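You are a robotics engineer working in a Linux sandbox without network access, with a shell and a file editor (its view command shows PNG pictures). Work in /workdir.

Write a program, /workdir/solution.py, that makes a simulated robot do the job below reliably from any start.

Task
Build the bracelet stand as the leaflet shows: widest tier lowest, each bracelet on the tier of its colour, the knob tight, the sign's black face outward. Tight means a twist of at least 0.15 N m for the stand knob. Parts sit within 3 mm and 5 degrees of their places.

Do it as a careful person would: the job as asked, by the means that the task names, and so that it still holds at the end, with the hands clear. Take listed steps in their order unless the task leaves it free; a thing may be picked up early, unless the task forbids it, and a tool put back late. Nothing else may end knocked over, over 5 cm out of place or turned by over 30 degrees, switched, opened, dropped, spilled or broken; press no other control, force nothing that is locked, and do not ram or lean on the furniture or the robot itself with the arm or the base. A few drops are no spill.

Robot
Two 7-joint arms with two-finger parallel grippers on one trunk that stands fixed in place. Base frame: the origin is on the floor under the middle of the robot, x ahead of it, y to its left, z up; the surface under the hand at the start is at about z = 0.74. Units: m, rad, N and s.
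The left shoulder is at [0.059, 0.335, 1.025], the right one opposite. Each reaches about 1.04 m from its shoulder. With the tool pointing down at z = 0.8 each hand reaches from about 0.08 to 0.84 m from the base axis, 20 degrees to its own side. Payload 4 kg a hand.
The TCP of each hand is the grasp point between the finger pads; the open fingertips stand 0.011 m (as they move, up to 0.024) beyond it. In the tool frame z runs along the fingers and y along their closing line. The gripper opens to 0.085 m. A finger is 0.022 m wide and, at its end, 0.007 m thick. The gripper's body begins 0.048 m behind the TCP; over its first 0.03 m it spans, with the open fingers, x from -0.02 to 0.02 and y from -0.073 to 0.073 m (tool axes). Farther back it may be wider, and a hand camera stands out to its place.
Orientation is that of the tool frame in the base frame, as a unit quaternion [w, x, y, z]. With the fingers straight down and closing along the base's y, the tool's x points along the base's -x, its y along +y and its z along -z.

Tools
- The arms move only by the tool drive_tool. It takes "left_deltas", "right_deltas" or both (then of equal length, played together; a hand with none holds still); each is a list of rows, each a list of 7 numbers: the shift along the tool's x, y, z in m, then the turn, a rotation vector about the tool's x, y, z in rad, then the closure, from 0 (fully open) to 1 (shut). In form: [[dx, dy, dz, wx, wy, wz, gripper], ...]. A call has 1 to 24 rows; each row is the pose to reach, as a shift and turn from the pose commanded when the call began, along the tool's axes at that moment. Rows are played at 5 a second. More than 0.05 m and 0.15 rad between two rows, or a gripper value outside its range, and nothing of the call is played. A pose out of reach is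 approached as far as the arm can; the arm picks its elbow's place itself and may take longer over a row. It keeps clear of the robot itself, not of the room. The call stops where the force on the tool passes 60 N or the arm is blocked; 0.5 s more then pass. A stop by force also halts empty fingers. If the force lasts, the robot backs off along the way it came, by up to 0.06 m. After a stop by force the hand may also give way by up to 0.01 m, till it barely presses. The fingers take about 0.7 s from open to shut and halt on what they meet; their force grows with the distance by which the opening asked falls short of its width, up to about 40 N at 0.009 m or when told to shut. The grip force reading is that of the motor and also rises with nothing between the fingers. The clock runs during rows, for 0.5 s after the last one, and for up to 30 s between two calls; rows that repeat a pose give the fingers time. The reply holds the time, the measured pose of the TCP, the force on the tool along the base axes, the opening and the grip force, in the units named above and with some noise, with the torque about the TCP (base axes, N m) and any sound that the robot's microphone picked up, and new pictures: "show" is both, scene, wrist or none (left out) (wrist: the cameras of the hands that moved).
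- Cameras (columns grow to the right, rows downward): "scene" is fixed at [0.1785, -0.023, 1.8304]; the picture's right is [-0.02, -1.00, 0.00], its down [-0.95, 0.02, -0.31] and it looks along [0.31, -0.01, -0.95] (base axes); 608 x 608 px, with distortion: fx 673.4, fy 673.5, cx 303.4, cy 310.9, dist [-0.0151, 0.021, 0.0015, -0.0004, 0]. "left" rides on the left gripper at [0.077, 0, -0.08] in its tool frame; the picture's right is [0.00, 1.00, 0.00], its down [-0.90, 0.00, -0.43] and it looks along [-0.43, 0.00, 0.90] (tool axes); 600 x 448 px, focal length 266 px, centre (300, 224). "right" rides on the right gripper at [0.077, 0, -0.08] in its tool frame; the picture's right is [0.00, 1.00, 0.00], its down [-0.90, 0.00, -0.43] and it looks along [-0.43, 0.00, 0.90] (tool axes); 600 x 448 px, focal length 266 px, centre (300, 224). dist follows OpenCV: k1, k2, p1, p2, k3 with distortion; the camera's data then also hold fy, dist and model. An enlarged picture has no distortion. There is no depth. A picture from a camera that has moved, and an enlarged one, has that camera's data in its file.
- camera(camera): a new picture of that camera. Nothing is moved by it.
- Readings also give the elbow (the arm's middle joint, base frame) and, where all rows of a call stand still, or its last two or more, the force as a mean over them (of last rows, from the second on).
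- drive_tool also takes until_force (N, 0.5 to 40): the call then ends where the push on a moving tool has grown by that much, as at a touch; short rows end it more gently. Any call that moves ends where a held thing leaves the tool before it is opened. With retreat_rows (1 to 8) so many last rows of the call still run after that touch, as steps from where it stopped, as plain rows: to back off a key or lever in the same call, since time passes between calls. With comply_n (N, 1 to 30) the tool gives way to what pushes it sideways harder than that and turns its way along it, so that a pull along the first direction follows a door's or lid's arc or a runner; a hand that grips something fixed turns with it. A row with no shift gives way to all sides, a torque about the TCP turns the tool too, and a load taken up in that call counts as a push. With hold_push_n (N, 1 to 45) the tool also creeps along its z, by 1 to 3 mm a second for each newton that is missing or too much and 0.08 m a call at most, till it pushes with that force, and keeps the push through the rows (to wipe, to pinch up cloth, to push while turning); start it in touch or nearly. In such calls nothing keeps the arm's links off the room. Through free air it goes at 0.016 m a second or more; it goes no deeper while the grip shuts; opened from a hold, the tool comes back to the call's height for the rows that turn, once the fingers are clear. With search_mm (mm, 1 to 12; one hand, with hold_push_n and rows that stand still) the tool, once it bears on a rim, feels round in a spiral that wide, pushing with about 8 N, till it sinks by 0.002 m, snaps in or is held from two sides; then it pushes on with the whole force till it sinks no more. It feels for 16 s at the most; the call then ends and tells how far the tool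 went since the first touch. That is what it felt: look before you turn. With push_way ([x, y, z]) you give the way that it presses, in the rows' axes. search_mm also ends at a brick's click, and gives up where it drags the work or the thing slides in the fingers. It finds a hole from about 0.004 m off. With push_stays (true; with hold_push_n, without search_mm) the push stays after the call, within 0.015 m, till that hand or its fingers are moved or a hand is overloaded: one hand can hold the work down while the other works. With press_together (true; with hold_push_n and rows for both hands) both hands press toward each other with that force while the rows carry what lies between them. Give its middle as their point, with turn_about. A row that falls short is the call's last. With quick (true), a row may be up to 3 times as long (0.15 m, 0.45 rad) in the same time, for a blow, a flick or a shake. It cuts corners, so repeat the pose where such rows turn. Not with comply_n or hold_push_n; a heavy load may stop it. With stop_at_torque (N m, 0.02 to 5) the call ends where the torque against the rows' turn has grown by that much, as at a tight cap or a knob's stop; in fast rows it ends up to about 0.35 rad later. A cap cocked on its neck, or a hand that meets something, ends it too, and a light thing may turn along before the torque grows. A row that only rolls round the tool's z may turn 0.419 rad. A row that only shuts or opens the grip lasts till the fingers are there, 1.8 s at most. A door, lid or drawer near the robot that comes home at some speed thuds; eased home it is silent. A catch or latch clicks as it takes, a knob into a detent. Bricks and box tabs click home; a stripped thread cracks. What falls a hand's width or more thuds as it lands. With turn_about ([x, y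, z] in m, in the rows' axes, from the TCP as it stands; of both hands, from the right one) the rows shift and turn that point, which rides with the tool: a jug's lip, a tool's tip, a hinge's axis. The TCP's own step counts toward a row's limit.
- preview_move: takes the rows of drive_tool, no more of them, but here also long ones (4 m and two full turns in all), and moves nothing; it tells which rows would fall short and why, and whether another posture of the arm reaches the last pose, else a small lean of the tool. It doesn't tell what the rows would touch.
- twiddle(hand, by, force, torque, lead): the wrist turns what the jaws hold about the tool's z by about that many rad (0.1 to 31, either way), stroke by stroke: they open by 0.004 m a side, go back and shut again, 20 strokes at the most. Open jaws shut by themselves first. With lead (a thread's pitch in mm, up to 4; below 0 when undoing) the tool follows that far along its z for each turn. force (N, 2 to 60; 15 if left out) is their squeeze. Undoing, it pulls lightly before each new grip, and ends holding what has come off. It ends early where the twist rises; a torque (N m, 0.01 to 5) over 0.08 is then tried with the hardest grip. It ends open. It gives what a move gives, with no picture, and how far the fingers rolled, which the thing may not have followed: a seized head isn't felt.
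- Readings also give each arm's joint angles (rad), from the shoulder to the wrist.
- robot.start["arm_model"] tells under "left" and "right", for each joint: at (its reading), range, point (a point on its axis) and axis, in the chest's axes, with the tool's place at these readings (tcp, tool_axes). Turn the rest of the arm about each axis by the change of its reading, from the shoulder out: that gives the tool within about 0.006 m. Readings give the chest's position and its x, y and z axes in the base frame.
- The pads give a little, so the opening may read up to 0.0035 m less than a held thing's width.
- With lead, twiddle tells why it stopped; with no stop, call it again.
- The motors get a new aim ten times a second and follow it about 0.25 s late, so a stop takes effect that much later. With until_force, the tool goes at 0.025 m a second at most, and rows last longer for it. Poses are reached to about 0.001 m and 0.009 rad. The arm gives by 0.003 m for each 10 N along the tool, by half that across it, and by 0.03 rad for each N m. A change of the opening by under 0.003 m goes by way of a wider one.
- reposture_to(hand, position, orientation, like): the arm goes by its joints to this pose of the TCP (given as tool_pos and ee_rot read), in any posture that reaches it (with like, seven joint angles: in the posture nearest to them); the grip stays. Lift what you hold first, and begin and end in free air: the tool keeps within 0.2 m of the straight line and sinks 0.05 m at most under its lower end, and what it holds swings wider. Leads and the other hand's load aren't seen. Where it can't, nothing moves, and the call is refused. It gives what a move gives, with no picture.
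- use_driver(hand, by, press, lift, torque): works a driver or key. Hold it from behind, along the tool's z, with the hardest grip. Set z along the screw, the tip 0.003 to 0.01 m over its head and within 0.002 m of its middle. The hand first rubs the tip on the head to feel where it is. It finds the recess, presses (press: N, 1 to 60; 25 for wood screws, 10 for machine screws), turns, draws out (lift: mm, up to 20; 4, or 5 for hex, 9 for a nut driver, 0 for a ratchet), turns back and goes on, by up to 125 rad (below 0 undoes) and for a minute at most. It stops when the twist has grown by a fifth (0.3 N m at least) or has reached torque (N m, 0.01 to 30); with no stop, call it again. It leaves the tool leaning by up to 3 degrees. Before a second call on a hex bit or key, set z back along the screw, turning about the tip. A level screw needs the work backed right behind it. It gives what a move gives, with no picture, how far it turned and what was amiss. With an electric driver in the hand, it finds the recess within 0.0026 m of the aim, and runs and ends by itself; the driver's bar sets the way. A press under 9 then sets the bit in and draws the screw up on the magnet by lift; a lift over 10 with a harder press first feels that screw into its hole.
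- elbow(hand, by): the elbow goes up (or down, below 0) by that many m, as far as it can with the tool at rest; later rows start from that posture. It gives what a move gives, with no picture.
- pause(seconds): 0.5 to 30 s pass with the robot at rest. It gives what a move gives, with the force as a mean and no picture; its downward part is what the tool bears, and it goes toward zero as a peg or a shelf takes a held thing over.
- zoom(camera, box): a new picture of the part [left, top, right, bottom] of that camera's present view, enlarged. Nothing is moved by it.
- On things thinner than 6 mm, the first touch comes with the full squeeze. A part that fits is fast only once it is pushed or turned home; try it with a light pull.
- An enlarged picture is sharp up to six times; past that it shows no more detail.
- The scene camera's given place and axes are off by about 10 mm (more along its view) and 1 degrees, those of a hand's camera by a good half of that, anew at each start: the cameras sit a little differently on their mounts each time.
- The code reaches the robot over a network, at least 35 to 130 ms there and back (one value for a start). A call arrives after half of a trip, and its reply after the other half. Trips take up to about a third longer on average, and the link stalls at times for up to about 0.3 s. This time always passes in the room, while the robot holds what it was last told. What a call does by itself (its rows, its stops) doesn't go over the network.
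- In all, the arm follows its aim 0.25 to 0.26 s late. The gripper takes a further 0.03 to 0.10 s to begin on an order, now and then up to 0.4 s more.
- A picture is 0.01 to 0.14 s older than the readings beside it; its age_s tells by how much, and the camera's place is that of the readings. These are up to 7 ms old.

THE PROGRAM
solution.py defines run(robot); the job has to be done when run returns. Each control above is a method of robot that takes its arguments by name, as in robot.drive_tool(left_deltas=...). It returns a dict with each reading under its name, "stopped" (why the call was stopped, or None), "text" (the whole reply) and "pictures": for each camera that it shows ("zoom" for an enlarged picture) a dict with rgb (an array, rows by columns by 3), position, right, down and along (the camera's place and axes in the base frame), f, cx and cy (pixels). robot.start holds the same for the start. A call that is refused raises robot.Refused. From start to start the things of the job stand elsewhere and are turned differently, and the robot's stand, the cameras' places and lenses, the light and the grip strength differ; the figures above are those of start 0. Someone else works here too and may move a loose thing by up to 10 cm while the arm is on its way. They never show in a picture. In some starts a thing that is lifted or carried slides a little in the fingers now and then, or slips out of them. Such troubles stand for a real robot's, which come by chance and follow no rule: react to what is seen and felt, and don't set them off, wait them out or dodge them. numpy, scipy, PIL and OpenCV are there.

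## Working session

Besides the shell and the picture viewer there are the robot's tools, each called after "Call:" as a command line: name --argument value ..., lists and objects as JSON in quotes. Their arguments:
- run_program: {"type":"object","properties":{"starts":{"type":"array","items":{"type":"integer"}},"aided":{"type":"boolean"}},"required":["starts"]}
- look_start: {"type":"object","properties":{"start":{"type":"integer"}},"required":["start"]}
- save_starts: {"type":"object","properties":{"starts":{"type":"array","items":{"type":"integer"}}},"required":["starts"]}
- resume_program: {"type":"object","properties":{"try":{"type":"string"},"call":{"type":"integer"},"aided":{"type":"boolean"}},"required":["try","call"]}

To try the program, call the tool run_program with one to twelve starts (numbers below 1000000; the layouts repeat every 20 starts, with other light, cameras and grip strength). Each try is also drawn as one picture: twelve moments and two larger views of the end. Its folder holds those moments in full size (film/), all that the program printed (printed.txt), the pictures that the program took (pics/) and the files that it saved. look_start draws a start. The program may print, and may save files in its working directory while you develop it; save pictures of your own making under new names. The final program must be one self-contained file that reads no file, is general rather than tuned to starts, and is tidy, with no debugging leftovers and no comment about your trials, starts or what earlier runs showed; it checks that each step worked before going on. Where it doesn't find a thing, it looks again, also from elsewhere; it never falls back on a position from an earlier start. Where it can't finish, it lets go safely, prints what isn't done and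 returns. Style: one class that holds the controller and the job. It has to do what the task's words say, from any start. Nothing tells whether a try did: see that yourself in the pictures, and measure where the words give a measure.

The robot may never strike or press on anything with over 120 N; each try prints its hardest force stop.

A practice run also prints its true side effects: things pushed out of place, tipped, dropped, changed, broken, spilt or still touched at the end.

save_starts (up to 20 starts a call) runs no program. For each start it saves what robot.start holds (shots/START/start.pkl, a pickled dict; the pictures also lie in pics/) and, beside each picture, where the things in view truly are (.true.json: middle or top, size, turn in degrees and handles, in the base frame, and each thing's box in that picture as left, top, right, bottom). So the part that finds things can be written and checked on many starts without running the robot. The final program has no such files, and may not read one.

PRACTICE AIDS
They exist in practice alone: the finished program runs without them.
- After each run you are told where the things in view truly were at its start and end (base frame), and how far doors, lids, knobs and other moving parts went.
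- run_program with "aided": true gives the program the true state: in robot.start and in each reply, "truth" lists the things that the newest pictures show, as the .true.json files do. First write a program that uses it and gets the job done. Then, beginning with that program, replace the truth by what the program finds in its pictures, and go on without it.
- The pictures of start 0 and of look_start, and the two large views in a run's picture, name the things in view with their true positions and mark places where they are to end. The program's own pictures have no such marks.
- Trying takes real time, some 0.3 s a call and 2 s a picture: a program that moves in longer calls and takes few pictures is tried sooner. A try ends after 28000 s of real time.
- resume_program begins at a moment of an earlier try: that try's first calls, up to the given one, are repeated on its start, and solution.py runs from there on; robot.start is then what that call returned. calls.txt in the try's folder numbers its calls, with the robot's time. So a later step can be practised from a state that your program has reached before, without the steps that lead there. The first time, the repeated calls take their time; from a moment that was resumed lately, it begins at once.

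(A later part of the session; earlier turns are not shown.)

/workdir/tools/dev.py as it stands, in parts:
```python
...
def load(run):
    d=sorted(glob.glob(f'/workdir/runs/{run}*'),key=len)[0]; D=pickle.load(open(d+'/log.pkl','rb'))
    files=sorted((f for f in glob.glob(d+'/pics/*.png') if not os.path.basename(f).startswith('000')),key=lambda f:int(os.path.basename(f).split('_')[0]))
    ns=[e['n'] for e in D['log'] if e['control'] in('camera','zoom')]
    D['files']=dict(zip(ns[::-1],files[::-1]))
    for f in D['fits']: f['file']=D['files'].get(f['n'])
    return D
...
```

Call:
run_program --starts '[1029,1030,1031,1032,1033,1034,1035,1036,1037,1038]'

```text
start 1029: the program ran to its end; ended at 1259 s after 581 calls; force stops 0; side effects: none; picture: runs/036_start1029/film.png
truly, at the start (base frame, m): stand base middle [0.394, -0.15, 0.757], turned -90.0 degrees; purple tier middle [0.306, 0.225, 0.761], turned 147.0 degrees; purple sample bracelet middle [0.469, -0.521, 0.749], turned -120.0 degrees; teal tier middle [0.436, -0.304, 0.761], turned -148.0 degrees; teal sample bracelet middle [0.273, 0.037, 0.749], turned -45.0 degrees; yellow tier middle [0.452, 0.005, 0.761], turned 0.0 degrees; yellow sample bracelet middle [0.282, -0.288, 0.749], turned -96.0 degrees; pink tier middle [0.32, -0.475, 0.761], turned 116.0 degrees; pink sample bracelet middle [0.464, 0.134, 0.749], turned 71.0 degrees; white tier middle [0.659, 0.145, 0.771], turned 36.0 degrees; white sample bracelet middle [0.606, -0.474, 0.749], turned 22.0 degrees; top disc middle [0.568, -0.305, 0.749], turned 90.0 degrees; size sign middle [0.558, -0.075, 0.77], turned -90.0 degrees; stand knob middle [0.556, -0.2, 0.75], turned 24.0 degrees; bracelet stand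 leaflet middle [0.731, -0.16, 0.873], turned -88.0 degrees; red buckle socket middle [0.521, -0.623, 0.746], turned -175.0 degrees
truly, at the end (base frame, m): stand base middle [0.394, -0.15, 0.757], turned -90.0 degrees; purple tier middle [0.413, -0.15, 0.785], turned 89.0 degrees; purple sample bracelet middle [0.413, -0.15, 0.782], turned -2.0 degrees; teal tier middle [0.413, -0.151, 0.818], turned 89.0 degrees; teal sample bracelet middle [0.415, -0.151, 0.815], turned 0.0 degrees; yellow tier middle [0.413, -0.151, 0.851], turned 0.0 degrees; pink tier middle [0.413, -0.151, 0.884], turned -180.0 degrees; white tier middle [0.413, -0.151, 0.927], turned 90.0 degrees; top disc middle [0.412, -0.15, 0.938], turned 105.0 degrees; size sign middle [0.33, -0.15, 0.778], turned -90.0 degrees; stand knob middle [0.413, -0.151, 0.957], turned 19.0 degrees; red buckle socket middle [0.521, -0.623, 0.746], turned -175.0 degrees
teal tier: it slipped out of the fingers
The stand is built.

start 1030: the program ran to its end; ended at 1087 s after 539 calls; force stops 0; side effects: none; picture: runs/036_start1030/film.png
truly, at the start (base frame, m): stand base middle [0.494, 0.0, 0.757], turned -90.0 degrees; purple tier middle [0.403, 0.302, 0.761], turned 50.0 degrees; purple sample bracelet middle [0.541, -0.288, 0.749], turned 131.0 degrees; teal tier middle [0.526, -0.148, 0.761], turned -91.0 degrees; teal sample bracelet middle [0.422, 0.162, 0.749], turned 89.0 degrees; yellow tier middle [0.553, 0.171, 0.761], turned -86.0 degrees; yellow sample bracelet middle [0.344, -0.171, 0.749], turned -21.0 degrees; pink tier middle [0.391, -0.391, 0.761], turned 93.0 degrees; pink sample bracelet middle [0.554, 0.307, 0.749], turned 53.0 degrees; white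 tier middle [0.683, 0.252, 0.771], turned 116.0 degrees; white sample bracelet middle [0.678, -0.291, 0.749], turned 118.0 degrees; top disc middle [0.674, -0.089, 0.749], turned 67.0 degrees; size sign middle [0.658, 0.075, 0.77], turned -90.0 degrees; stand knob middle [0.359, -0.034, 0.75], turned -5.0 degrees; red buckle socket middle [0.621, -0.473, 0.746], turned -175.0 degrees; thumb nut middle [0.713, -0.48, 0.747], turned -90.0 degrees
truly, at the end (base frame, m): stand base middle [0.494, 0.0, 0.757], turned -90.0 degrees; purple tier middle [0.513, 0.0, 0.785], turned -1.0 degrees; purple sample bracelet middle [0.513, 0.0, 0.782], turned 1.0 degrees; teal tier middle [0.513, 0.0, 0.818], turned -91.0 degrees; teal sample bracelet middle [0.513, 0.001, 0.815], turned 0.0 degrees; yellow tier middle [0.513, 0.0, 0.851], turned -91.0 degrees; yellow sample bracelet middle [0.516, 0.0, 0.848], turned 0.0 degrees; pink tier middle [0.513, 0.0, 0.884], turned 90.0 degrees; pink sample bracelet middle [0.515, 0.0, 0.881], turned -2.0 degrees; white tier middle [0.512, 0.0, 0.927], turned 90.0 degrees; white sample bracelet middle [0.515, 0.001, 0.914], turned -2.0 degrees; top disc middle [0.512, 0.0, 0.938], turned 81.0 degrees; size sign middle [0.43, 0.001, 0.778], turned -90.0 degrees; stand knob middle [0.512, 0.0, 0.957], turned -117.0 degrees
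The stand is built.

start 1031: the program ran to its end; ended at 1090 s after 540 calls; force stops 0; side effects: none; picture: runs/036_start1031/film.png
truly, at the start (base frame, m): stand base middle [0.399, -0.109, 0.757], turned -93.0 degrees; purple tier middle [0.273, 0.102, 0.761], turned -148.0 degrees; purple sample bracelet middle [0.44, -0.395, 0.749], turned 129.0 degrees; teal tier middle [0.443, -0.25, 0.761], turned -86.0 degrees; teal sample bracelet middle [0.251, -0.099, 0.749], turned 173.0 degrees; yellow tier middle [0.456, 0.061, 0.761], turned -87.0 degrees; yellow sample bracelet middle [0.296, -0.325, 0.749], turned -12.0 degrees; pink tier middle [0.282, -0.454, 0.761], turned 16.0 degrees; pink sample bracelet middle [0.435, 0.221, 0.749], turned 99.0 degrees; white tier middle [0.648, 0.227, 0.771], turned -87.0 degrees; white sample bracelet middle [0.578, -0.409, 0.749], turned 137.0 degrees; top disc middle [0.586, -0.291, 0.749], turned -91.0 degrees; size sign middle [0.558, -0.025, 0.77], turned -90.0 degrees; stand knob middle [0.569, -0.118, 0.75], turned -18.0 degrees; red buckle socket middle [0.521, -0.573, 0.746], turned -175.0 degrees; thumb nut middle [0.613, -0.58, 0.747], turned -90.0 degrees
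truly, at the end (base frame, m): stand base middle [0.399, -0.109, 0.757], turned -93.0 degrees; purple tier middle [0.418, -0.11, 0.785], turned 176.0 degrees; purple sample bracelet middle [0.418, -0.11, 0.782], turned -3.0 degrees; teal tier middle [0.418, -0.11, 0.818], turned -94.0 degrees; teal sample bracelet middle [0.419, -0.111, 0.815], turned -4.0 degrees; yellow tier middle [0.418, -0.11, 0.851], turned -93.0 degrees; yellow sample bracelet middle [0.42, -0.111, 0.848], turned -2.0 degrees; pink tier middle [0.418, -0.11, 0.884], turned 87.0 degrees; pink sample bracelet middle [0.419, -0.11, 0.881], turned -2.0 degrees; white tier middle [0.418, -0.11, 0.927], turned -93.0 degrees; top disc middle [0.417, -0.109, 0.938], turned -62.0 degrees; size sign middle [0.335, -0.106, 0.778], turned -93.0 degrees; stand knob middle [0.418, -0.11, 0.957], turned -40.0 degrees; red buckle socket middle [0.521, -0.573, 0.746], turned -175.0 degrees
The stand is built.

start 1032: the program ran to its end; ended at 1048 s after 497 calls; force stops 0; side effects: none; picture: runs/036_start1032/film.png
truly, at the start (base frame, m): stand base middle [0.36, -0.106, 0.757], turned -87.0 degrees; purple tier middle [0.293, 0.248, 0.761], turned 126.0 degrees; purple sample bracelet middle [0.416, -0.381, 0.749], turned 131.0 degrees; teal tier middle [0.402, -0.25, 0.761], turned -90.0 degrees; teal sample bracelet middle [0.282, 0.069, 0.749], turned 69.0 degrees; yellow tier middle [0.414, 0.059, 0.761], turned -97.0 degrees; yellow sample bracelet middle [0.276, -0.246, 0.749], turned 136.0 degrees; pink tier middle [0.268, -0.435, 0.761], turned 75.0 degrees; pink sample bracelet middle [0.524, 0.201, 0.749], turned -126.0 degrees; white tier middle [0.689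, 0.209, 0.771], turned 102.0 degrees; white sample bracelet middle [0.543, -0.428, 0.749], turned -107.0 degrees; top disc middle [0.587, -0.271, 0.749], turned 173.0 degrees; size sign middle [0.558, -0.025, 0.77], turned -90.0 degrees; stand knob middle [0.594, -0.181, 0.75], turned 126.0 degrees; bracelet stand leaflet middle [0.783, -0.096, 0.873], turned -100.0 degrees; red buckle socket middle [0.521, -0.573, 0.746], turned -175.0 degrees
truly, at the end (base frame, m): stand base middle [0.36, -0.106, 0.757], turned -87.0 degrees; purple tier middle [0.379, -0.105, 0.785], turned 92.0 degrees; purple sample bracelet middle [0.38, -0.106, 0.782], turned 5.0 degrees; teal tier middle [0.379, -0.105, 0.818], turned -87.0 degrees; teal sample bracelet middle [0.381, -0.106, 0.815], turned 2.0 degrees; yellow tier middle [0.379, -0.105, 0.851], turned -87.0 degrees; pink tier middle [0.379, -0.105, 0.884], turned 93.0 degrees; pink sample bracelet middle [0.38, -0.105, 0.881], turned 2.0 degrees; white tier middle [0.379, -0.105, 0.927], turned 93.0 degrees; top disc middle [0.379, -0.104, 0.938], turned -152.0 degrees; size sign middle [0.297, -0.11, 0.778], turned -87.0 degrees; stand knob middle [0.379, -0.105, 0.957], turned 82.0 degrees; red buckle socket middle [0.521, -0.573, 0.746], turned -175.0 degrees
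purple tier: it can't be measured where it was seen
The stand is built.

start 1033: the program ran to its end; ended at 1141 s after 549 calls; force stops 0; side effects: none; picture: runs/036_start1033/film.png
truly, at the start (base frame, m): stand base middle [0.41, 0.001, 0.757], turned -98.0 degrees; purple tier middle [0.324, 0.283, 0.761], turned 91.0 degrees; purple sample bracelet middle [0.426, -0.272, 0.749], turned 146.0 degrees; teal tier middle [0.443, -0.15, 0.761], turned -86.0 degrees; teal sample bracelet middle [0.249, 0.1, 0.749], turned -166.0 degrees; yellow tier middle [0.445, 0.159, 0.761], turned -97.0 degrees; yellow sample bracelet middle [0.226, -0.11, 0.749], turned 125.0 degrees; pink tier middle [0.279, -0.244, 0.761], turned 23.0 degrees; pink sample bracelet middle [0.458, 0.329, 0.749], turned 96.0 degrees; white tier middle [0.576, 0.236, 0.771], turned -30.0 degrees; white sample bracelet middle [0.66, -0.242, 0.749], turned -162.0 degrees; top disc middle [0.556, -0.131, 0.749], turned -5.0 degrees; size sign middle [0.558, 0.075, 0.77], turned -90.0 degrees; stand knob middle [0.276, -0.008, 0.75], turned -27.0 degrees; bracelet stand leaflet middle [0.774, 0.108, 0.873], turned -86.0 degrees
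truly, at the end (base frame, m): stand base middle [0.41, 0.001, 0.757], turned -99.0 degrees; purple tier middle [0.429, -0.002, 0.785], turned 81.0 degrees; purple sample bracelet middle [0.43, -0.001, 0.782], turned -8.0 degrees; teal tier middle [0.429, -0.001, 0.818], turned -98.0 degrees; teal sample bracelet middle [0.431, -0.001, 0.815], turned -8.0 degrees; yellow tier middle [0.43, -0.001, 0.851], turned -98.0 degrees; yellow sample bracelet middle [0.433, -0.002, 0.848], turned -7.0 degrees; pink tier middle [0.43, -0.001, 0.884], turned 82.0 degrees; pink sample bracelet middle [0.431, -0.001, 0.881], turned -7.0 degrees; white tier middle [0.43, -0.001, 0.927], turned -8.0 degrees; white sample bracelet middle [0.432, -0.001, 0.914], turned -5.0 degrees; top disc middle [0.43, -0.001, 0.938], turned 17.0 degrees; size sign middle [0.347, 0.011, 0.778], turned -98.0 degrees; stand knob middle [0.43, -0.001, 0.957], turned -81.0 degrees; red buckle socket middle [0.521, -0.473, 0.746], turned -175.0 degrees; long post middle [0.621, -0.565, 0.77], turned -95.0 degrees
left camera: its views of the tiers disagree
The stand is built.

start 1034: the program ran to its end; ended at 1099 s after 544 calls; force stops 0; side effects: none; picture: runs/036_start1034/film.png
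truly, at the start (base frame, m): stand base middle [0.508, -0.099, 0.757], turned -94.0 degrees; purple tier middle [0.381, 0.271, 0.761], turned -139.0 degrees; purple sample bracelet middle [0.509, -0.419, 0.749], turned 128.0 degrees; teal tier middle [0.536, -0.248, 0.761], turned -85.0 degrees; teal sample bracelet middle [0.43, 0.069, 0.749], turned 120.0 degrees; yellow tier middle [0.562, 0.042, 0.761], turned -76.0 degrees; yellow sample bracelet middle [0.401, -0.246, 0.749], turned -131.0 degrees; pink tier middle [0.376, -0.387, 0.761], turned -106.0 degrees; pink sample bracelet middle [0.53, 0.231, 0.749], turned 94.0 degrees; white tier middle [0.797, 0.134, 0.771], turned 175.0 degrees; white sample bracelet middle [0.646, -0.427, 0.749], turned -37.0 degrees; top disc middle [0.662, -0.145, 0.749], turned -105.0 degrees; size sign middle [0.658, -0.025, 0.77], turned -90.0 degrees; stand knob middle [0.38, -0.085, 0.75], turned 115.0 degrees
truly, at the end (base frame, m): stand base middle [0.508, -0.099, 0.757], turned -94.0 degrees; purple tier middle [0.527, -0.101, 0.785], turned 175.0 degrees; purple sample bracelet middle [0.528, -0.101, 0.782], turned -4.0 degrees; teal tier middle [0.527, -0.101, 0.818], turned -94.0 degrees; teal sample bracelet middle [0.528, -0.101, 0.815], turned -7.0 degrees; yellow tier middle [0.527, -0.1, 0.851], turned -94.0 degrees; yellow sample bracelet middle [0.531, -0.101, 0.848], turned -5.0 degrees; pink tier middle [0.527, -0.101, 0.884], turned -94.0 degrees; pink sample bracelet middle [0.529, -0.1, 0.881], turned -3.0 degrees; white tier middle [0.527, -0.101, 0.927], turned 176.0 degrees; top disc middle [0.528, -0.101, 0.938], turned -92.0 degrees; size sign middle [0.444, -0.095, 0.778], turned -94.0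 degrees; stand knob middle [0.527, -0.101, 0.957], turned 1.0 degrees
The stand is built.

start 1035: the program ran to its end; ended at 1032 s after 483 calls; force stops 0; side effects: none; picture: runs/036_start1035/film.png
truly, at the start (base frame, m): stand base middle [0.485, -0.051, 0.757], turned -92.0 degrees; purple tier middle [0.351, 0.232, 0.761], turned -77.0 degrees; purple sample bracelet middle [0.485, -0.33, 0.749], turned 136.0 degrees; teal tier middle [0.495, -0.193, 0.761], turned -84.0 degrees; teal sample bracelet middle [0.367, 0.08, 0.749], turned -15.0 degrees; yellow tier middle [0.498, 0.104, 0.761], turned -87.0 degrees; yellow sample bracelet middle [0.328, -0.234, 0.749], turned -106.0 degrees; pink tier middle [0.324, -0.369, 0.761], turned -43.0 degrees; pink sample bracelet middle [0.508, 0.24, 0.749], turned -92.0 degrees; white tier middle [0.653, 0.24, 0.771], turned 166.0 degrees; white sample bracelet middle [0.636, -0.435, 0.749], turned -47.0 degrees; top disc middle [0.655, -0.236, 0.749], turned -124.0 degrees; size sign middle [0.608, 0.025, 0.77], turned -90.0 degrees; stand knob middle [0.295, -0.079, 0.75], turned -36.0 degrees; bracelet stand leaflet middle [0.836, -0.021, 0.873], turned -90.0 degrees
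truly, at the end (base frame, m): stand base middle [0.485, -0.051, 0.757], turned -92.0 degrees; purple tier middle [0.504, -0.052, 0.785], turned -94.0 degrees; purple sample bracelet middle [0.505, -0.052, 0.782], turned -1.0 degrees; teal tier middle [0.504, -0.052, 0.818], turned -93.0 degrees; teal sample bracelet middle [0.505, -0.051, 0.815], turned -3.0 degrees; yellow tier middle [0.504, -0.052, 0.851], turned -94.0 degrees; yellow sample bracelet middle [0.507, -0.052, 0.848], turned -4.0 degrees; pink tier middle [0.504, -0.051, 0.884], turned -3.0 degrees; pink sample bracelet middle [0.506, -0.052, 0.881], turned -4.0 degrees; white tier middle [0.504, -0.051, 0.927], turned 177.0 degrees; top disc middle [0.504, -0.05, 0.938], turned -106.0 degrees; size sign middle [0.42, -0.049, 0.778], turned -92.0 degrees; stand knob middle [0.504, -0.051, 0.957], turned -33.0 degrees; red buckle socket middle [0.571, -0.523, 0.746], turned -175.0 degrees
The stand is built.

start 1036: the program ran to its end; ended at 1086 s after 516 calls; force stops 0; side effects: none; picture: runs/036_start1036/film.png
truly, at the start (base frame, m): stand base middle [0.431, 0.041, 0.757], turned -90.0 degrees; purple tier middle [0.285, 0.351, 0.761], turned 175.0 degrees; purple sample bracelet middle [0.433, -0.227, 0.749], turned 107.0 degrees; teal tier middle [0.422, -0.095, 0.761], turned -80.0 degrees; teal sample bracelet middle [0.29, 0.204, 0.749], turned -20.0 degrees; yellow tier middle [0.449, 0.22, 0.761], turned -72.0 degrees; yellow sample bracelet middle [0.26, 0.007, 0.749], turned 81.0 degrees; pink tier middle [0.281, -0.223, 0.761], turned 32.0 degrees; pink sample bracelet middle [0.484, 0.375, 0.749], turned 105.0 degrees; white tier middle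 [0.643, 0.313, 0.771], turned -66.0 degrees; white sample bracelet middle [0.649, -0.333, 0.749], turned -127.0 degrees; top disc middle [0.56, -0.169, 0.749], turned 82.0 degrees; size sign middle [0.558, 0.125, 0.77], turned -90.0 degrees; stand knob middle [0.314, -0.12, 0.75], turned -51.0 degrees; bracelet stand leaflet middle [0.78, -0.035, 0.873], turned -92.0 degrees; red buckle socket middle [0.521, -0.423, 0.746], turned -175.0 degrees
truly, at the end (base frame, m): stand base middle [0.431, 0.041, 0.757], turned -90.0 degrees; purple tier middle [0.45, 0.041, 0.785], turned 179.0 degrees; purple sample bracelet middle [0.452, 0.04, 0.782], turned -2.0 degrees; teal tier middle [0.45, 0.041, 0.818], turned -91.0 degrees; teal sample bracelet middle [0.452, 0.041, 0.815], turned 0.0 degrees; yellow tier middle [0.45, 0.041, 0.851], turned -90.0 degrees; yellow sample bracelet middle [0.451, 0.041, 0.848], turned 1.0 degrees; pink tier middle [0.45, 0.041, 0.884], turned 90.0 degrees; pink sample bracelet middle [0.451, 0.039, 0.881], turned 1.0 degrees; white tier middle [0.45, 0.041, 0.927], turned -90.0 degrees; top disc middle [0.45, 0.042, 0.938], turned 99.0 degrees; size sign middle [0.367, 0.042, 0.778], turned -90.0 degrees; stand knob middle [0.45, 0.041, 0.957], turned -38.0 degrees; red buckle socket middle [0.521, -0.423, 0.746], turned -175.0 degrees; cuff loom bed middle [0.555, -0.7, 0.761], turned -90.0 degrees; long post middle [0.621, -0.515, 0.77], turned -95.0 degrees
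The stand is built.

start 1037: the program ran to its end; ended at 1118 s after 545 calls; force stops 0; side effects: none; picture: runs/036_start1037/film.png
truly, at the start (base frame, m): stand base middle [0.513, -0.051, 0.757], turned -84.0 degrees; purple tier middle [0.355, 0.19, 0.761], turned 127.0 degrees; purple sample bracelet middle [0.525, -0.376, 0.749], turned -94.0 degrees; teal tier middle [0.487, -0.246, 0.761], turned -75.0 degrees; teal sample bracelet middle [0.348, 0.039, 0.749], turned 47.0 degrees; yellow tier middle [0.519, 0.107, 0.761], turned -126.0 degrees; yellow sample bracelet middle [0.362, -0.202, 0.749], turned -79.0 degrees; pink tier middle [0.387, -0.43, 0.761], turned 157.0 degrees; pink sample bracelet middle [0.558, 0.258, 0.749], turned -70.0 degrees; white tier middle [0.698, 0.255, 0.771], turned -175.0 degrees; white sample bracelet middle [0.695, -0.385, 0.749], turned 167.0 degrees; top disc middle [0.674, -0.2, 0.749], turned 95.0 degrees; size sign middle [0.658, 0.025, 0.77], turned -90.0 degrees; stand knob middle [0.653, -0.282, 0.75], turned 144.0 degrees; red buckle socket middle [0.621, -0.523, 0.746], turned -175.0 degrees; bracelet stand leaflet middle [0.864, -0.043, 0.873], turned -87.0 degrees
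truly, at the end (base frame, m): stand base middle [0.513, -0.051, 0.757], turned -84.0 degrees; purple tier middle [0.532, -0.049, 0.785], turned 95.0 degrees; purple sample bracelet middle [0.533, -0.049, 0.782], turned 7.0 degrees; teal tier middle [0.532, -0.049, 0.818], turned -84.0 degrees; teal sample bracelet middle [0.533, -0.049, 0.815], turned 5.0 degrees; yellow tier middle [0.532, -0.049, 0.851], turned -84.0 degrees; yellow sample bracelet middle [0.535, -0.049, 0.848], turned 6.0 degrees; pink tier middle [0.532, -0.049, 0.884], turned -174.0 degrees; pink sample bracelet middle [0.535, -0.049, 0.881], turned 7.0 degrees; white tier middle [0.532, -0.049, 0.927], turned -174.0 degrees; top disc middle [0.532, -0.049, 0.938], turned 117.0 degrees; size sign middle [0.449, -0.058, 0.778], turned -84.0 degrees; stand knob middle [0.532, -0.049, 0.957], turned 150.0 degrees
pink tier: it slipped out of the fingers
The stand is built.

start 1038: the program ran to its end; ended at 1076 s after 514 calls; force stops 0; side effects: none; picture: runs/036_start1038/film.png
truly, at the start (base frame, m): stand base middle [0.402, -0.052, 0.757], turned -90.0 degrees; purple tier middle [0.301, 0.254, 0.761], turned 22.0 degrees; purple sample bracelet middle [0.434, -0.403, 0.749], turned -101.0 degrees; teal tier middle [0.449, -0.204, 0.761], turned -91.0 degrees; teal sample bracelet middle [0.238, -0.065, 0.749], turned 167.0 degrees; yellow tier middle [0.468, 0.12, 0.761], turned -82.0 degrees; yellow sample bracelet middle [0.31, -0.196, 0.749], turned -6.0 degrees; pink tier middle [0.301, -0.373, 0.761], turned 58.0 degrees; pink sample bracelet middle [0.445, 0.281, 0.749], turned 109.0 degrees; white tier middle [0.592, 0.273, 0.771], turned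 150.0 degrees; white sample bracelet middle [0.687, -0.312, 0.749], turned 20.0 degrees; top disc middle [0.596, -0.182, 0.749], turned 89.0 degrees; size sign middle [0.558, 0.025, 0.77], turned -90.0 degrees; stand knob middle [0.61, 0.075, 0.75], turned 28.0 degrees; red buckle socket middle [0.521, -0.523, 0.746], turned -175.0 degrees; thumb nut middle [0.613, -0.53, 0.747], turned -90.0 degrees
truly, at the end (base frame, m): stand base middle [0.402, -0.052, 0.757], turned -90.0 degrees; purple tier middle [0.421, -0.051, 0.785], turned 0.0 degrees; purple sample bracelet middle [0.423, -0.052, 0.782], turned 0.0 degrees; teal tier middle [0.421, -0.052, 0.818], turned -90.0 degrees; teal sample bracelet middle [0.423, -0.052, 0.815], turned 1.0 degrees; yellow tier middle [0.421, -0.052, 0.851], turned -89.0 degrees; pink tier middle [0.421, -0.052, 0.884], turned 91.0 degrees; pink sample bracelet middle [0.424, -0.053, 0.881], turned 1.0 degrees; white tier middle [0.421, -0.052, 0.927], turned 91.0 degrees; white sample bracelet middle [0.424, -0.052, 0.914], turned 2.0 degrees; top disc middle [0.42, -0.051, 0.938], turned 99.0 degrees; size sign middle [0.338, -0.053, 0.778], turned -89.0 degrees; stand knob middle [0.421, -0.052, 0.957], turned -95.0 degrees; red buckle socket middle [0.521, -0.523, 0.746], turned -175.0 degrees
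The stand is built.
```

```bash
cd /workdir; ls runs/036_start1029 runs/036_start1029/film; ls runs/036_start1029/pics | tail -30; for d in runs/036_*; do echo $d; grep -i twiddle $d/calls.txt | cut -c1-220; done; cat tools/mont.py
```

```text
runs/036_start1029:
calls.txt
film
film.png
pics
printed.txt
solution.py

runs/036_start1029/film:
00_0s.png
01_55s.png
02_102s.png
03_142s.png
04_224s.png
05_353s.png
06_502s.png
07_641s.png
08_774s.png
09_883s.png
10_1115s.png
11_1259s.png
542_scene.json
542_scene.png
545_right.json
545_right.png
546_zoom.json
546_zoom.png
549_right.json
549_right.png
556_right.json
556_right.png
584_right.json
584_right.png
585_zoom.json
585_zoom.png
589_scene.json
589_scene.png
593_right.json
593_right.png
594_zoom.json
594_zoom.png
597_right.json
597_right.png
605_right.json
605_right.png
613_right.json
613_right.png
625_right.json
625_right.png
626_zoom.json
626_zoom.png
runs/036_start1029
526 1043.3 s twiddle
527 1115.3 s twiddle
528 1157.6 s twiddle
runs/036_start1030
477 866.0 s twiddle
478 925.6 s twiddle
479 978.1 s twiddle
runs/036_start1031
480 867.5 s twiddle
481 931.9 s twiddle
482 985.4 s twiddle
runs/036_start1032
442 828.6 s twiddle
443 901.7 s twiddle
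444 950.5 s twiddle
runs/036_start1033
484 916.2 s twiddle
485 976.5 s twiddle
486 1030.7 s twiddle
runs/036_start1034
480 872.7 s twiddle
481 931.7 s twiddle
482 983.6 s twiddle
runs/036_start1035
427 810.2 s twiddle
428 881.0 s twiddle
429 932.7 s twiddle
runs/036_start1036
460 868.6 s twiddle
461 940.4 s twiddle
462 991.1 s twiddle
runs/036_start1037
486 901.6 s twiddle
487 973.5 s twiddle
488 1012.4 s twiddle
runs/036_start1038
457 852.3 s twiddle
458 925.0 s twiddle
459 975.7 s twiddle
import sys
from PIL import Image, ImageDraw
out=sys.argv[1]; cols=int(sys.argv[2]); sc=float(sys.argv[3]); fs=sys.argv[4:]
ims=[Image.open(f).convert('RGB') for f in fs]
ims=[im.resize((int(im.width*sc),int(im.height*sc)),Image.LANCZOS) for im in ims]
w=max(i.width for i in ims);h=max(i.height for i in ims)
W=Image.new('RGB',(w*min(cols,len(ims)),h*((len(ims)+cols-1)//cols)))
for j,im in enumerate(ims):
    W.paste(im,((j%cols)*w,(j//cols)*h)); ImageDraw.Draw(W).text(((j%cols)*w+3,(j//cols)*h+3),fs[j][-24:],fill=(255,0,0))
W.save(out)
```

View /workdir/runs/036_start1029/film.png

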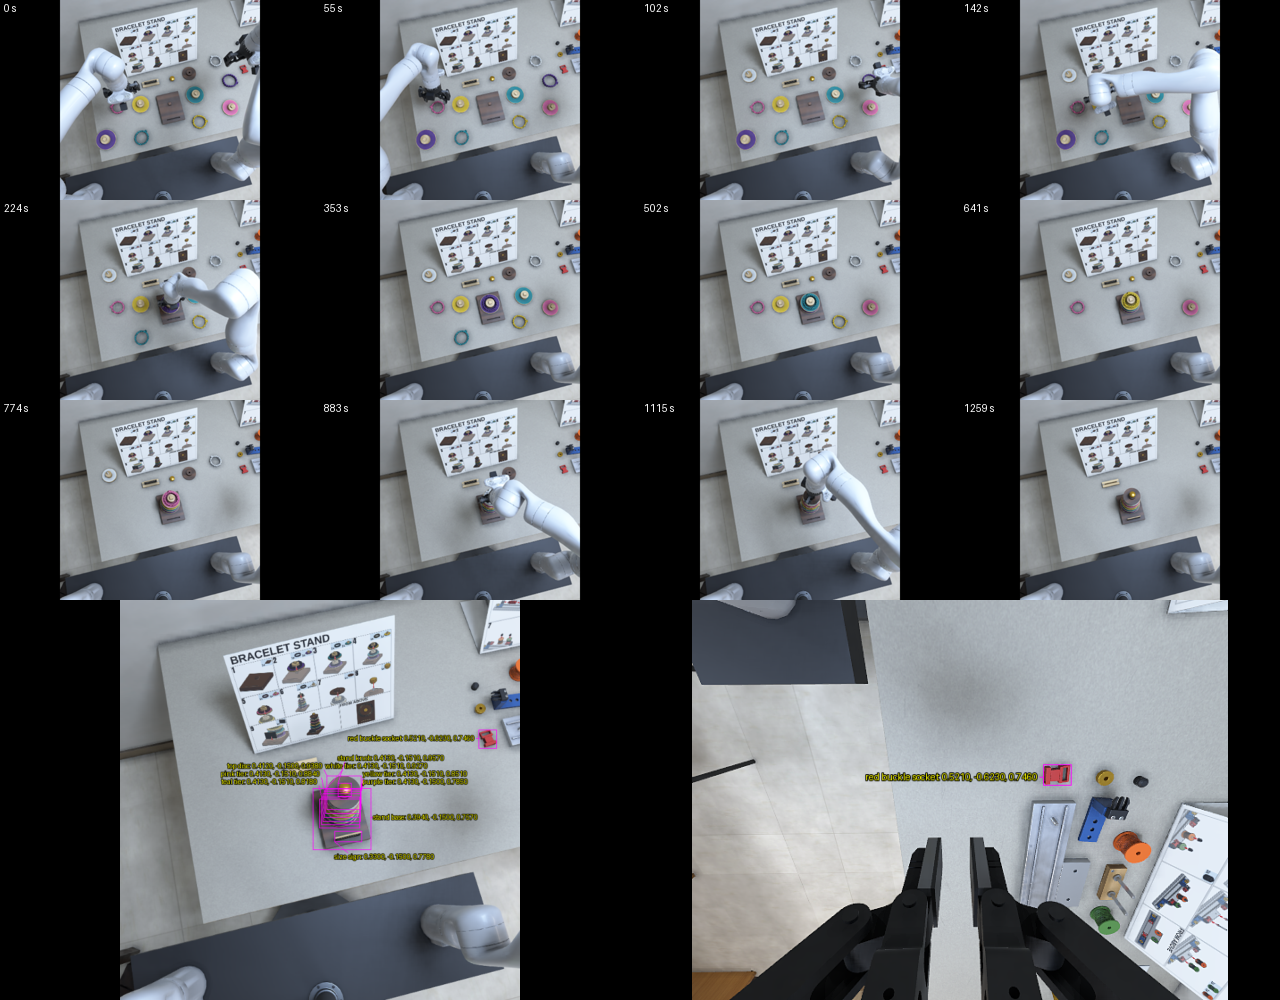

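```bash
cd /workdir && cat > tools/endviews.py <<'E'
import sys,glob,json,numpy as np,subprocess
run=sys.argv[1]; last=[]; white=[]
for d in sorted(glob.glob(f'runs/{run}_*')):
    H=[f for f in sorted(glob.glob(d+'/pics/*.png')) if f.endswith(('left.png','right.png'))]
    last.append(H[-1])
    Z=sorted(glob.glob(d+'/pics/*zoom.json'))
    z=[(json.load(open(f))['position'][2],f) for f in Z]
    # zooms from the end: sign inspect, sign measure, knob inspect, knob measure, disc measure, white inspect
    white.append(z[-6][1][:-5]+'.png')
subprocess.run(['python','tools/mont.py','pics/a.png','4','0.62',*last])
subprocess.run(['python','tools/mont.py','pics/b.png','4','0.55',*white])
E
python tools/endviews.py 036
```

```text
(no output)
```

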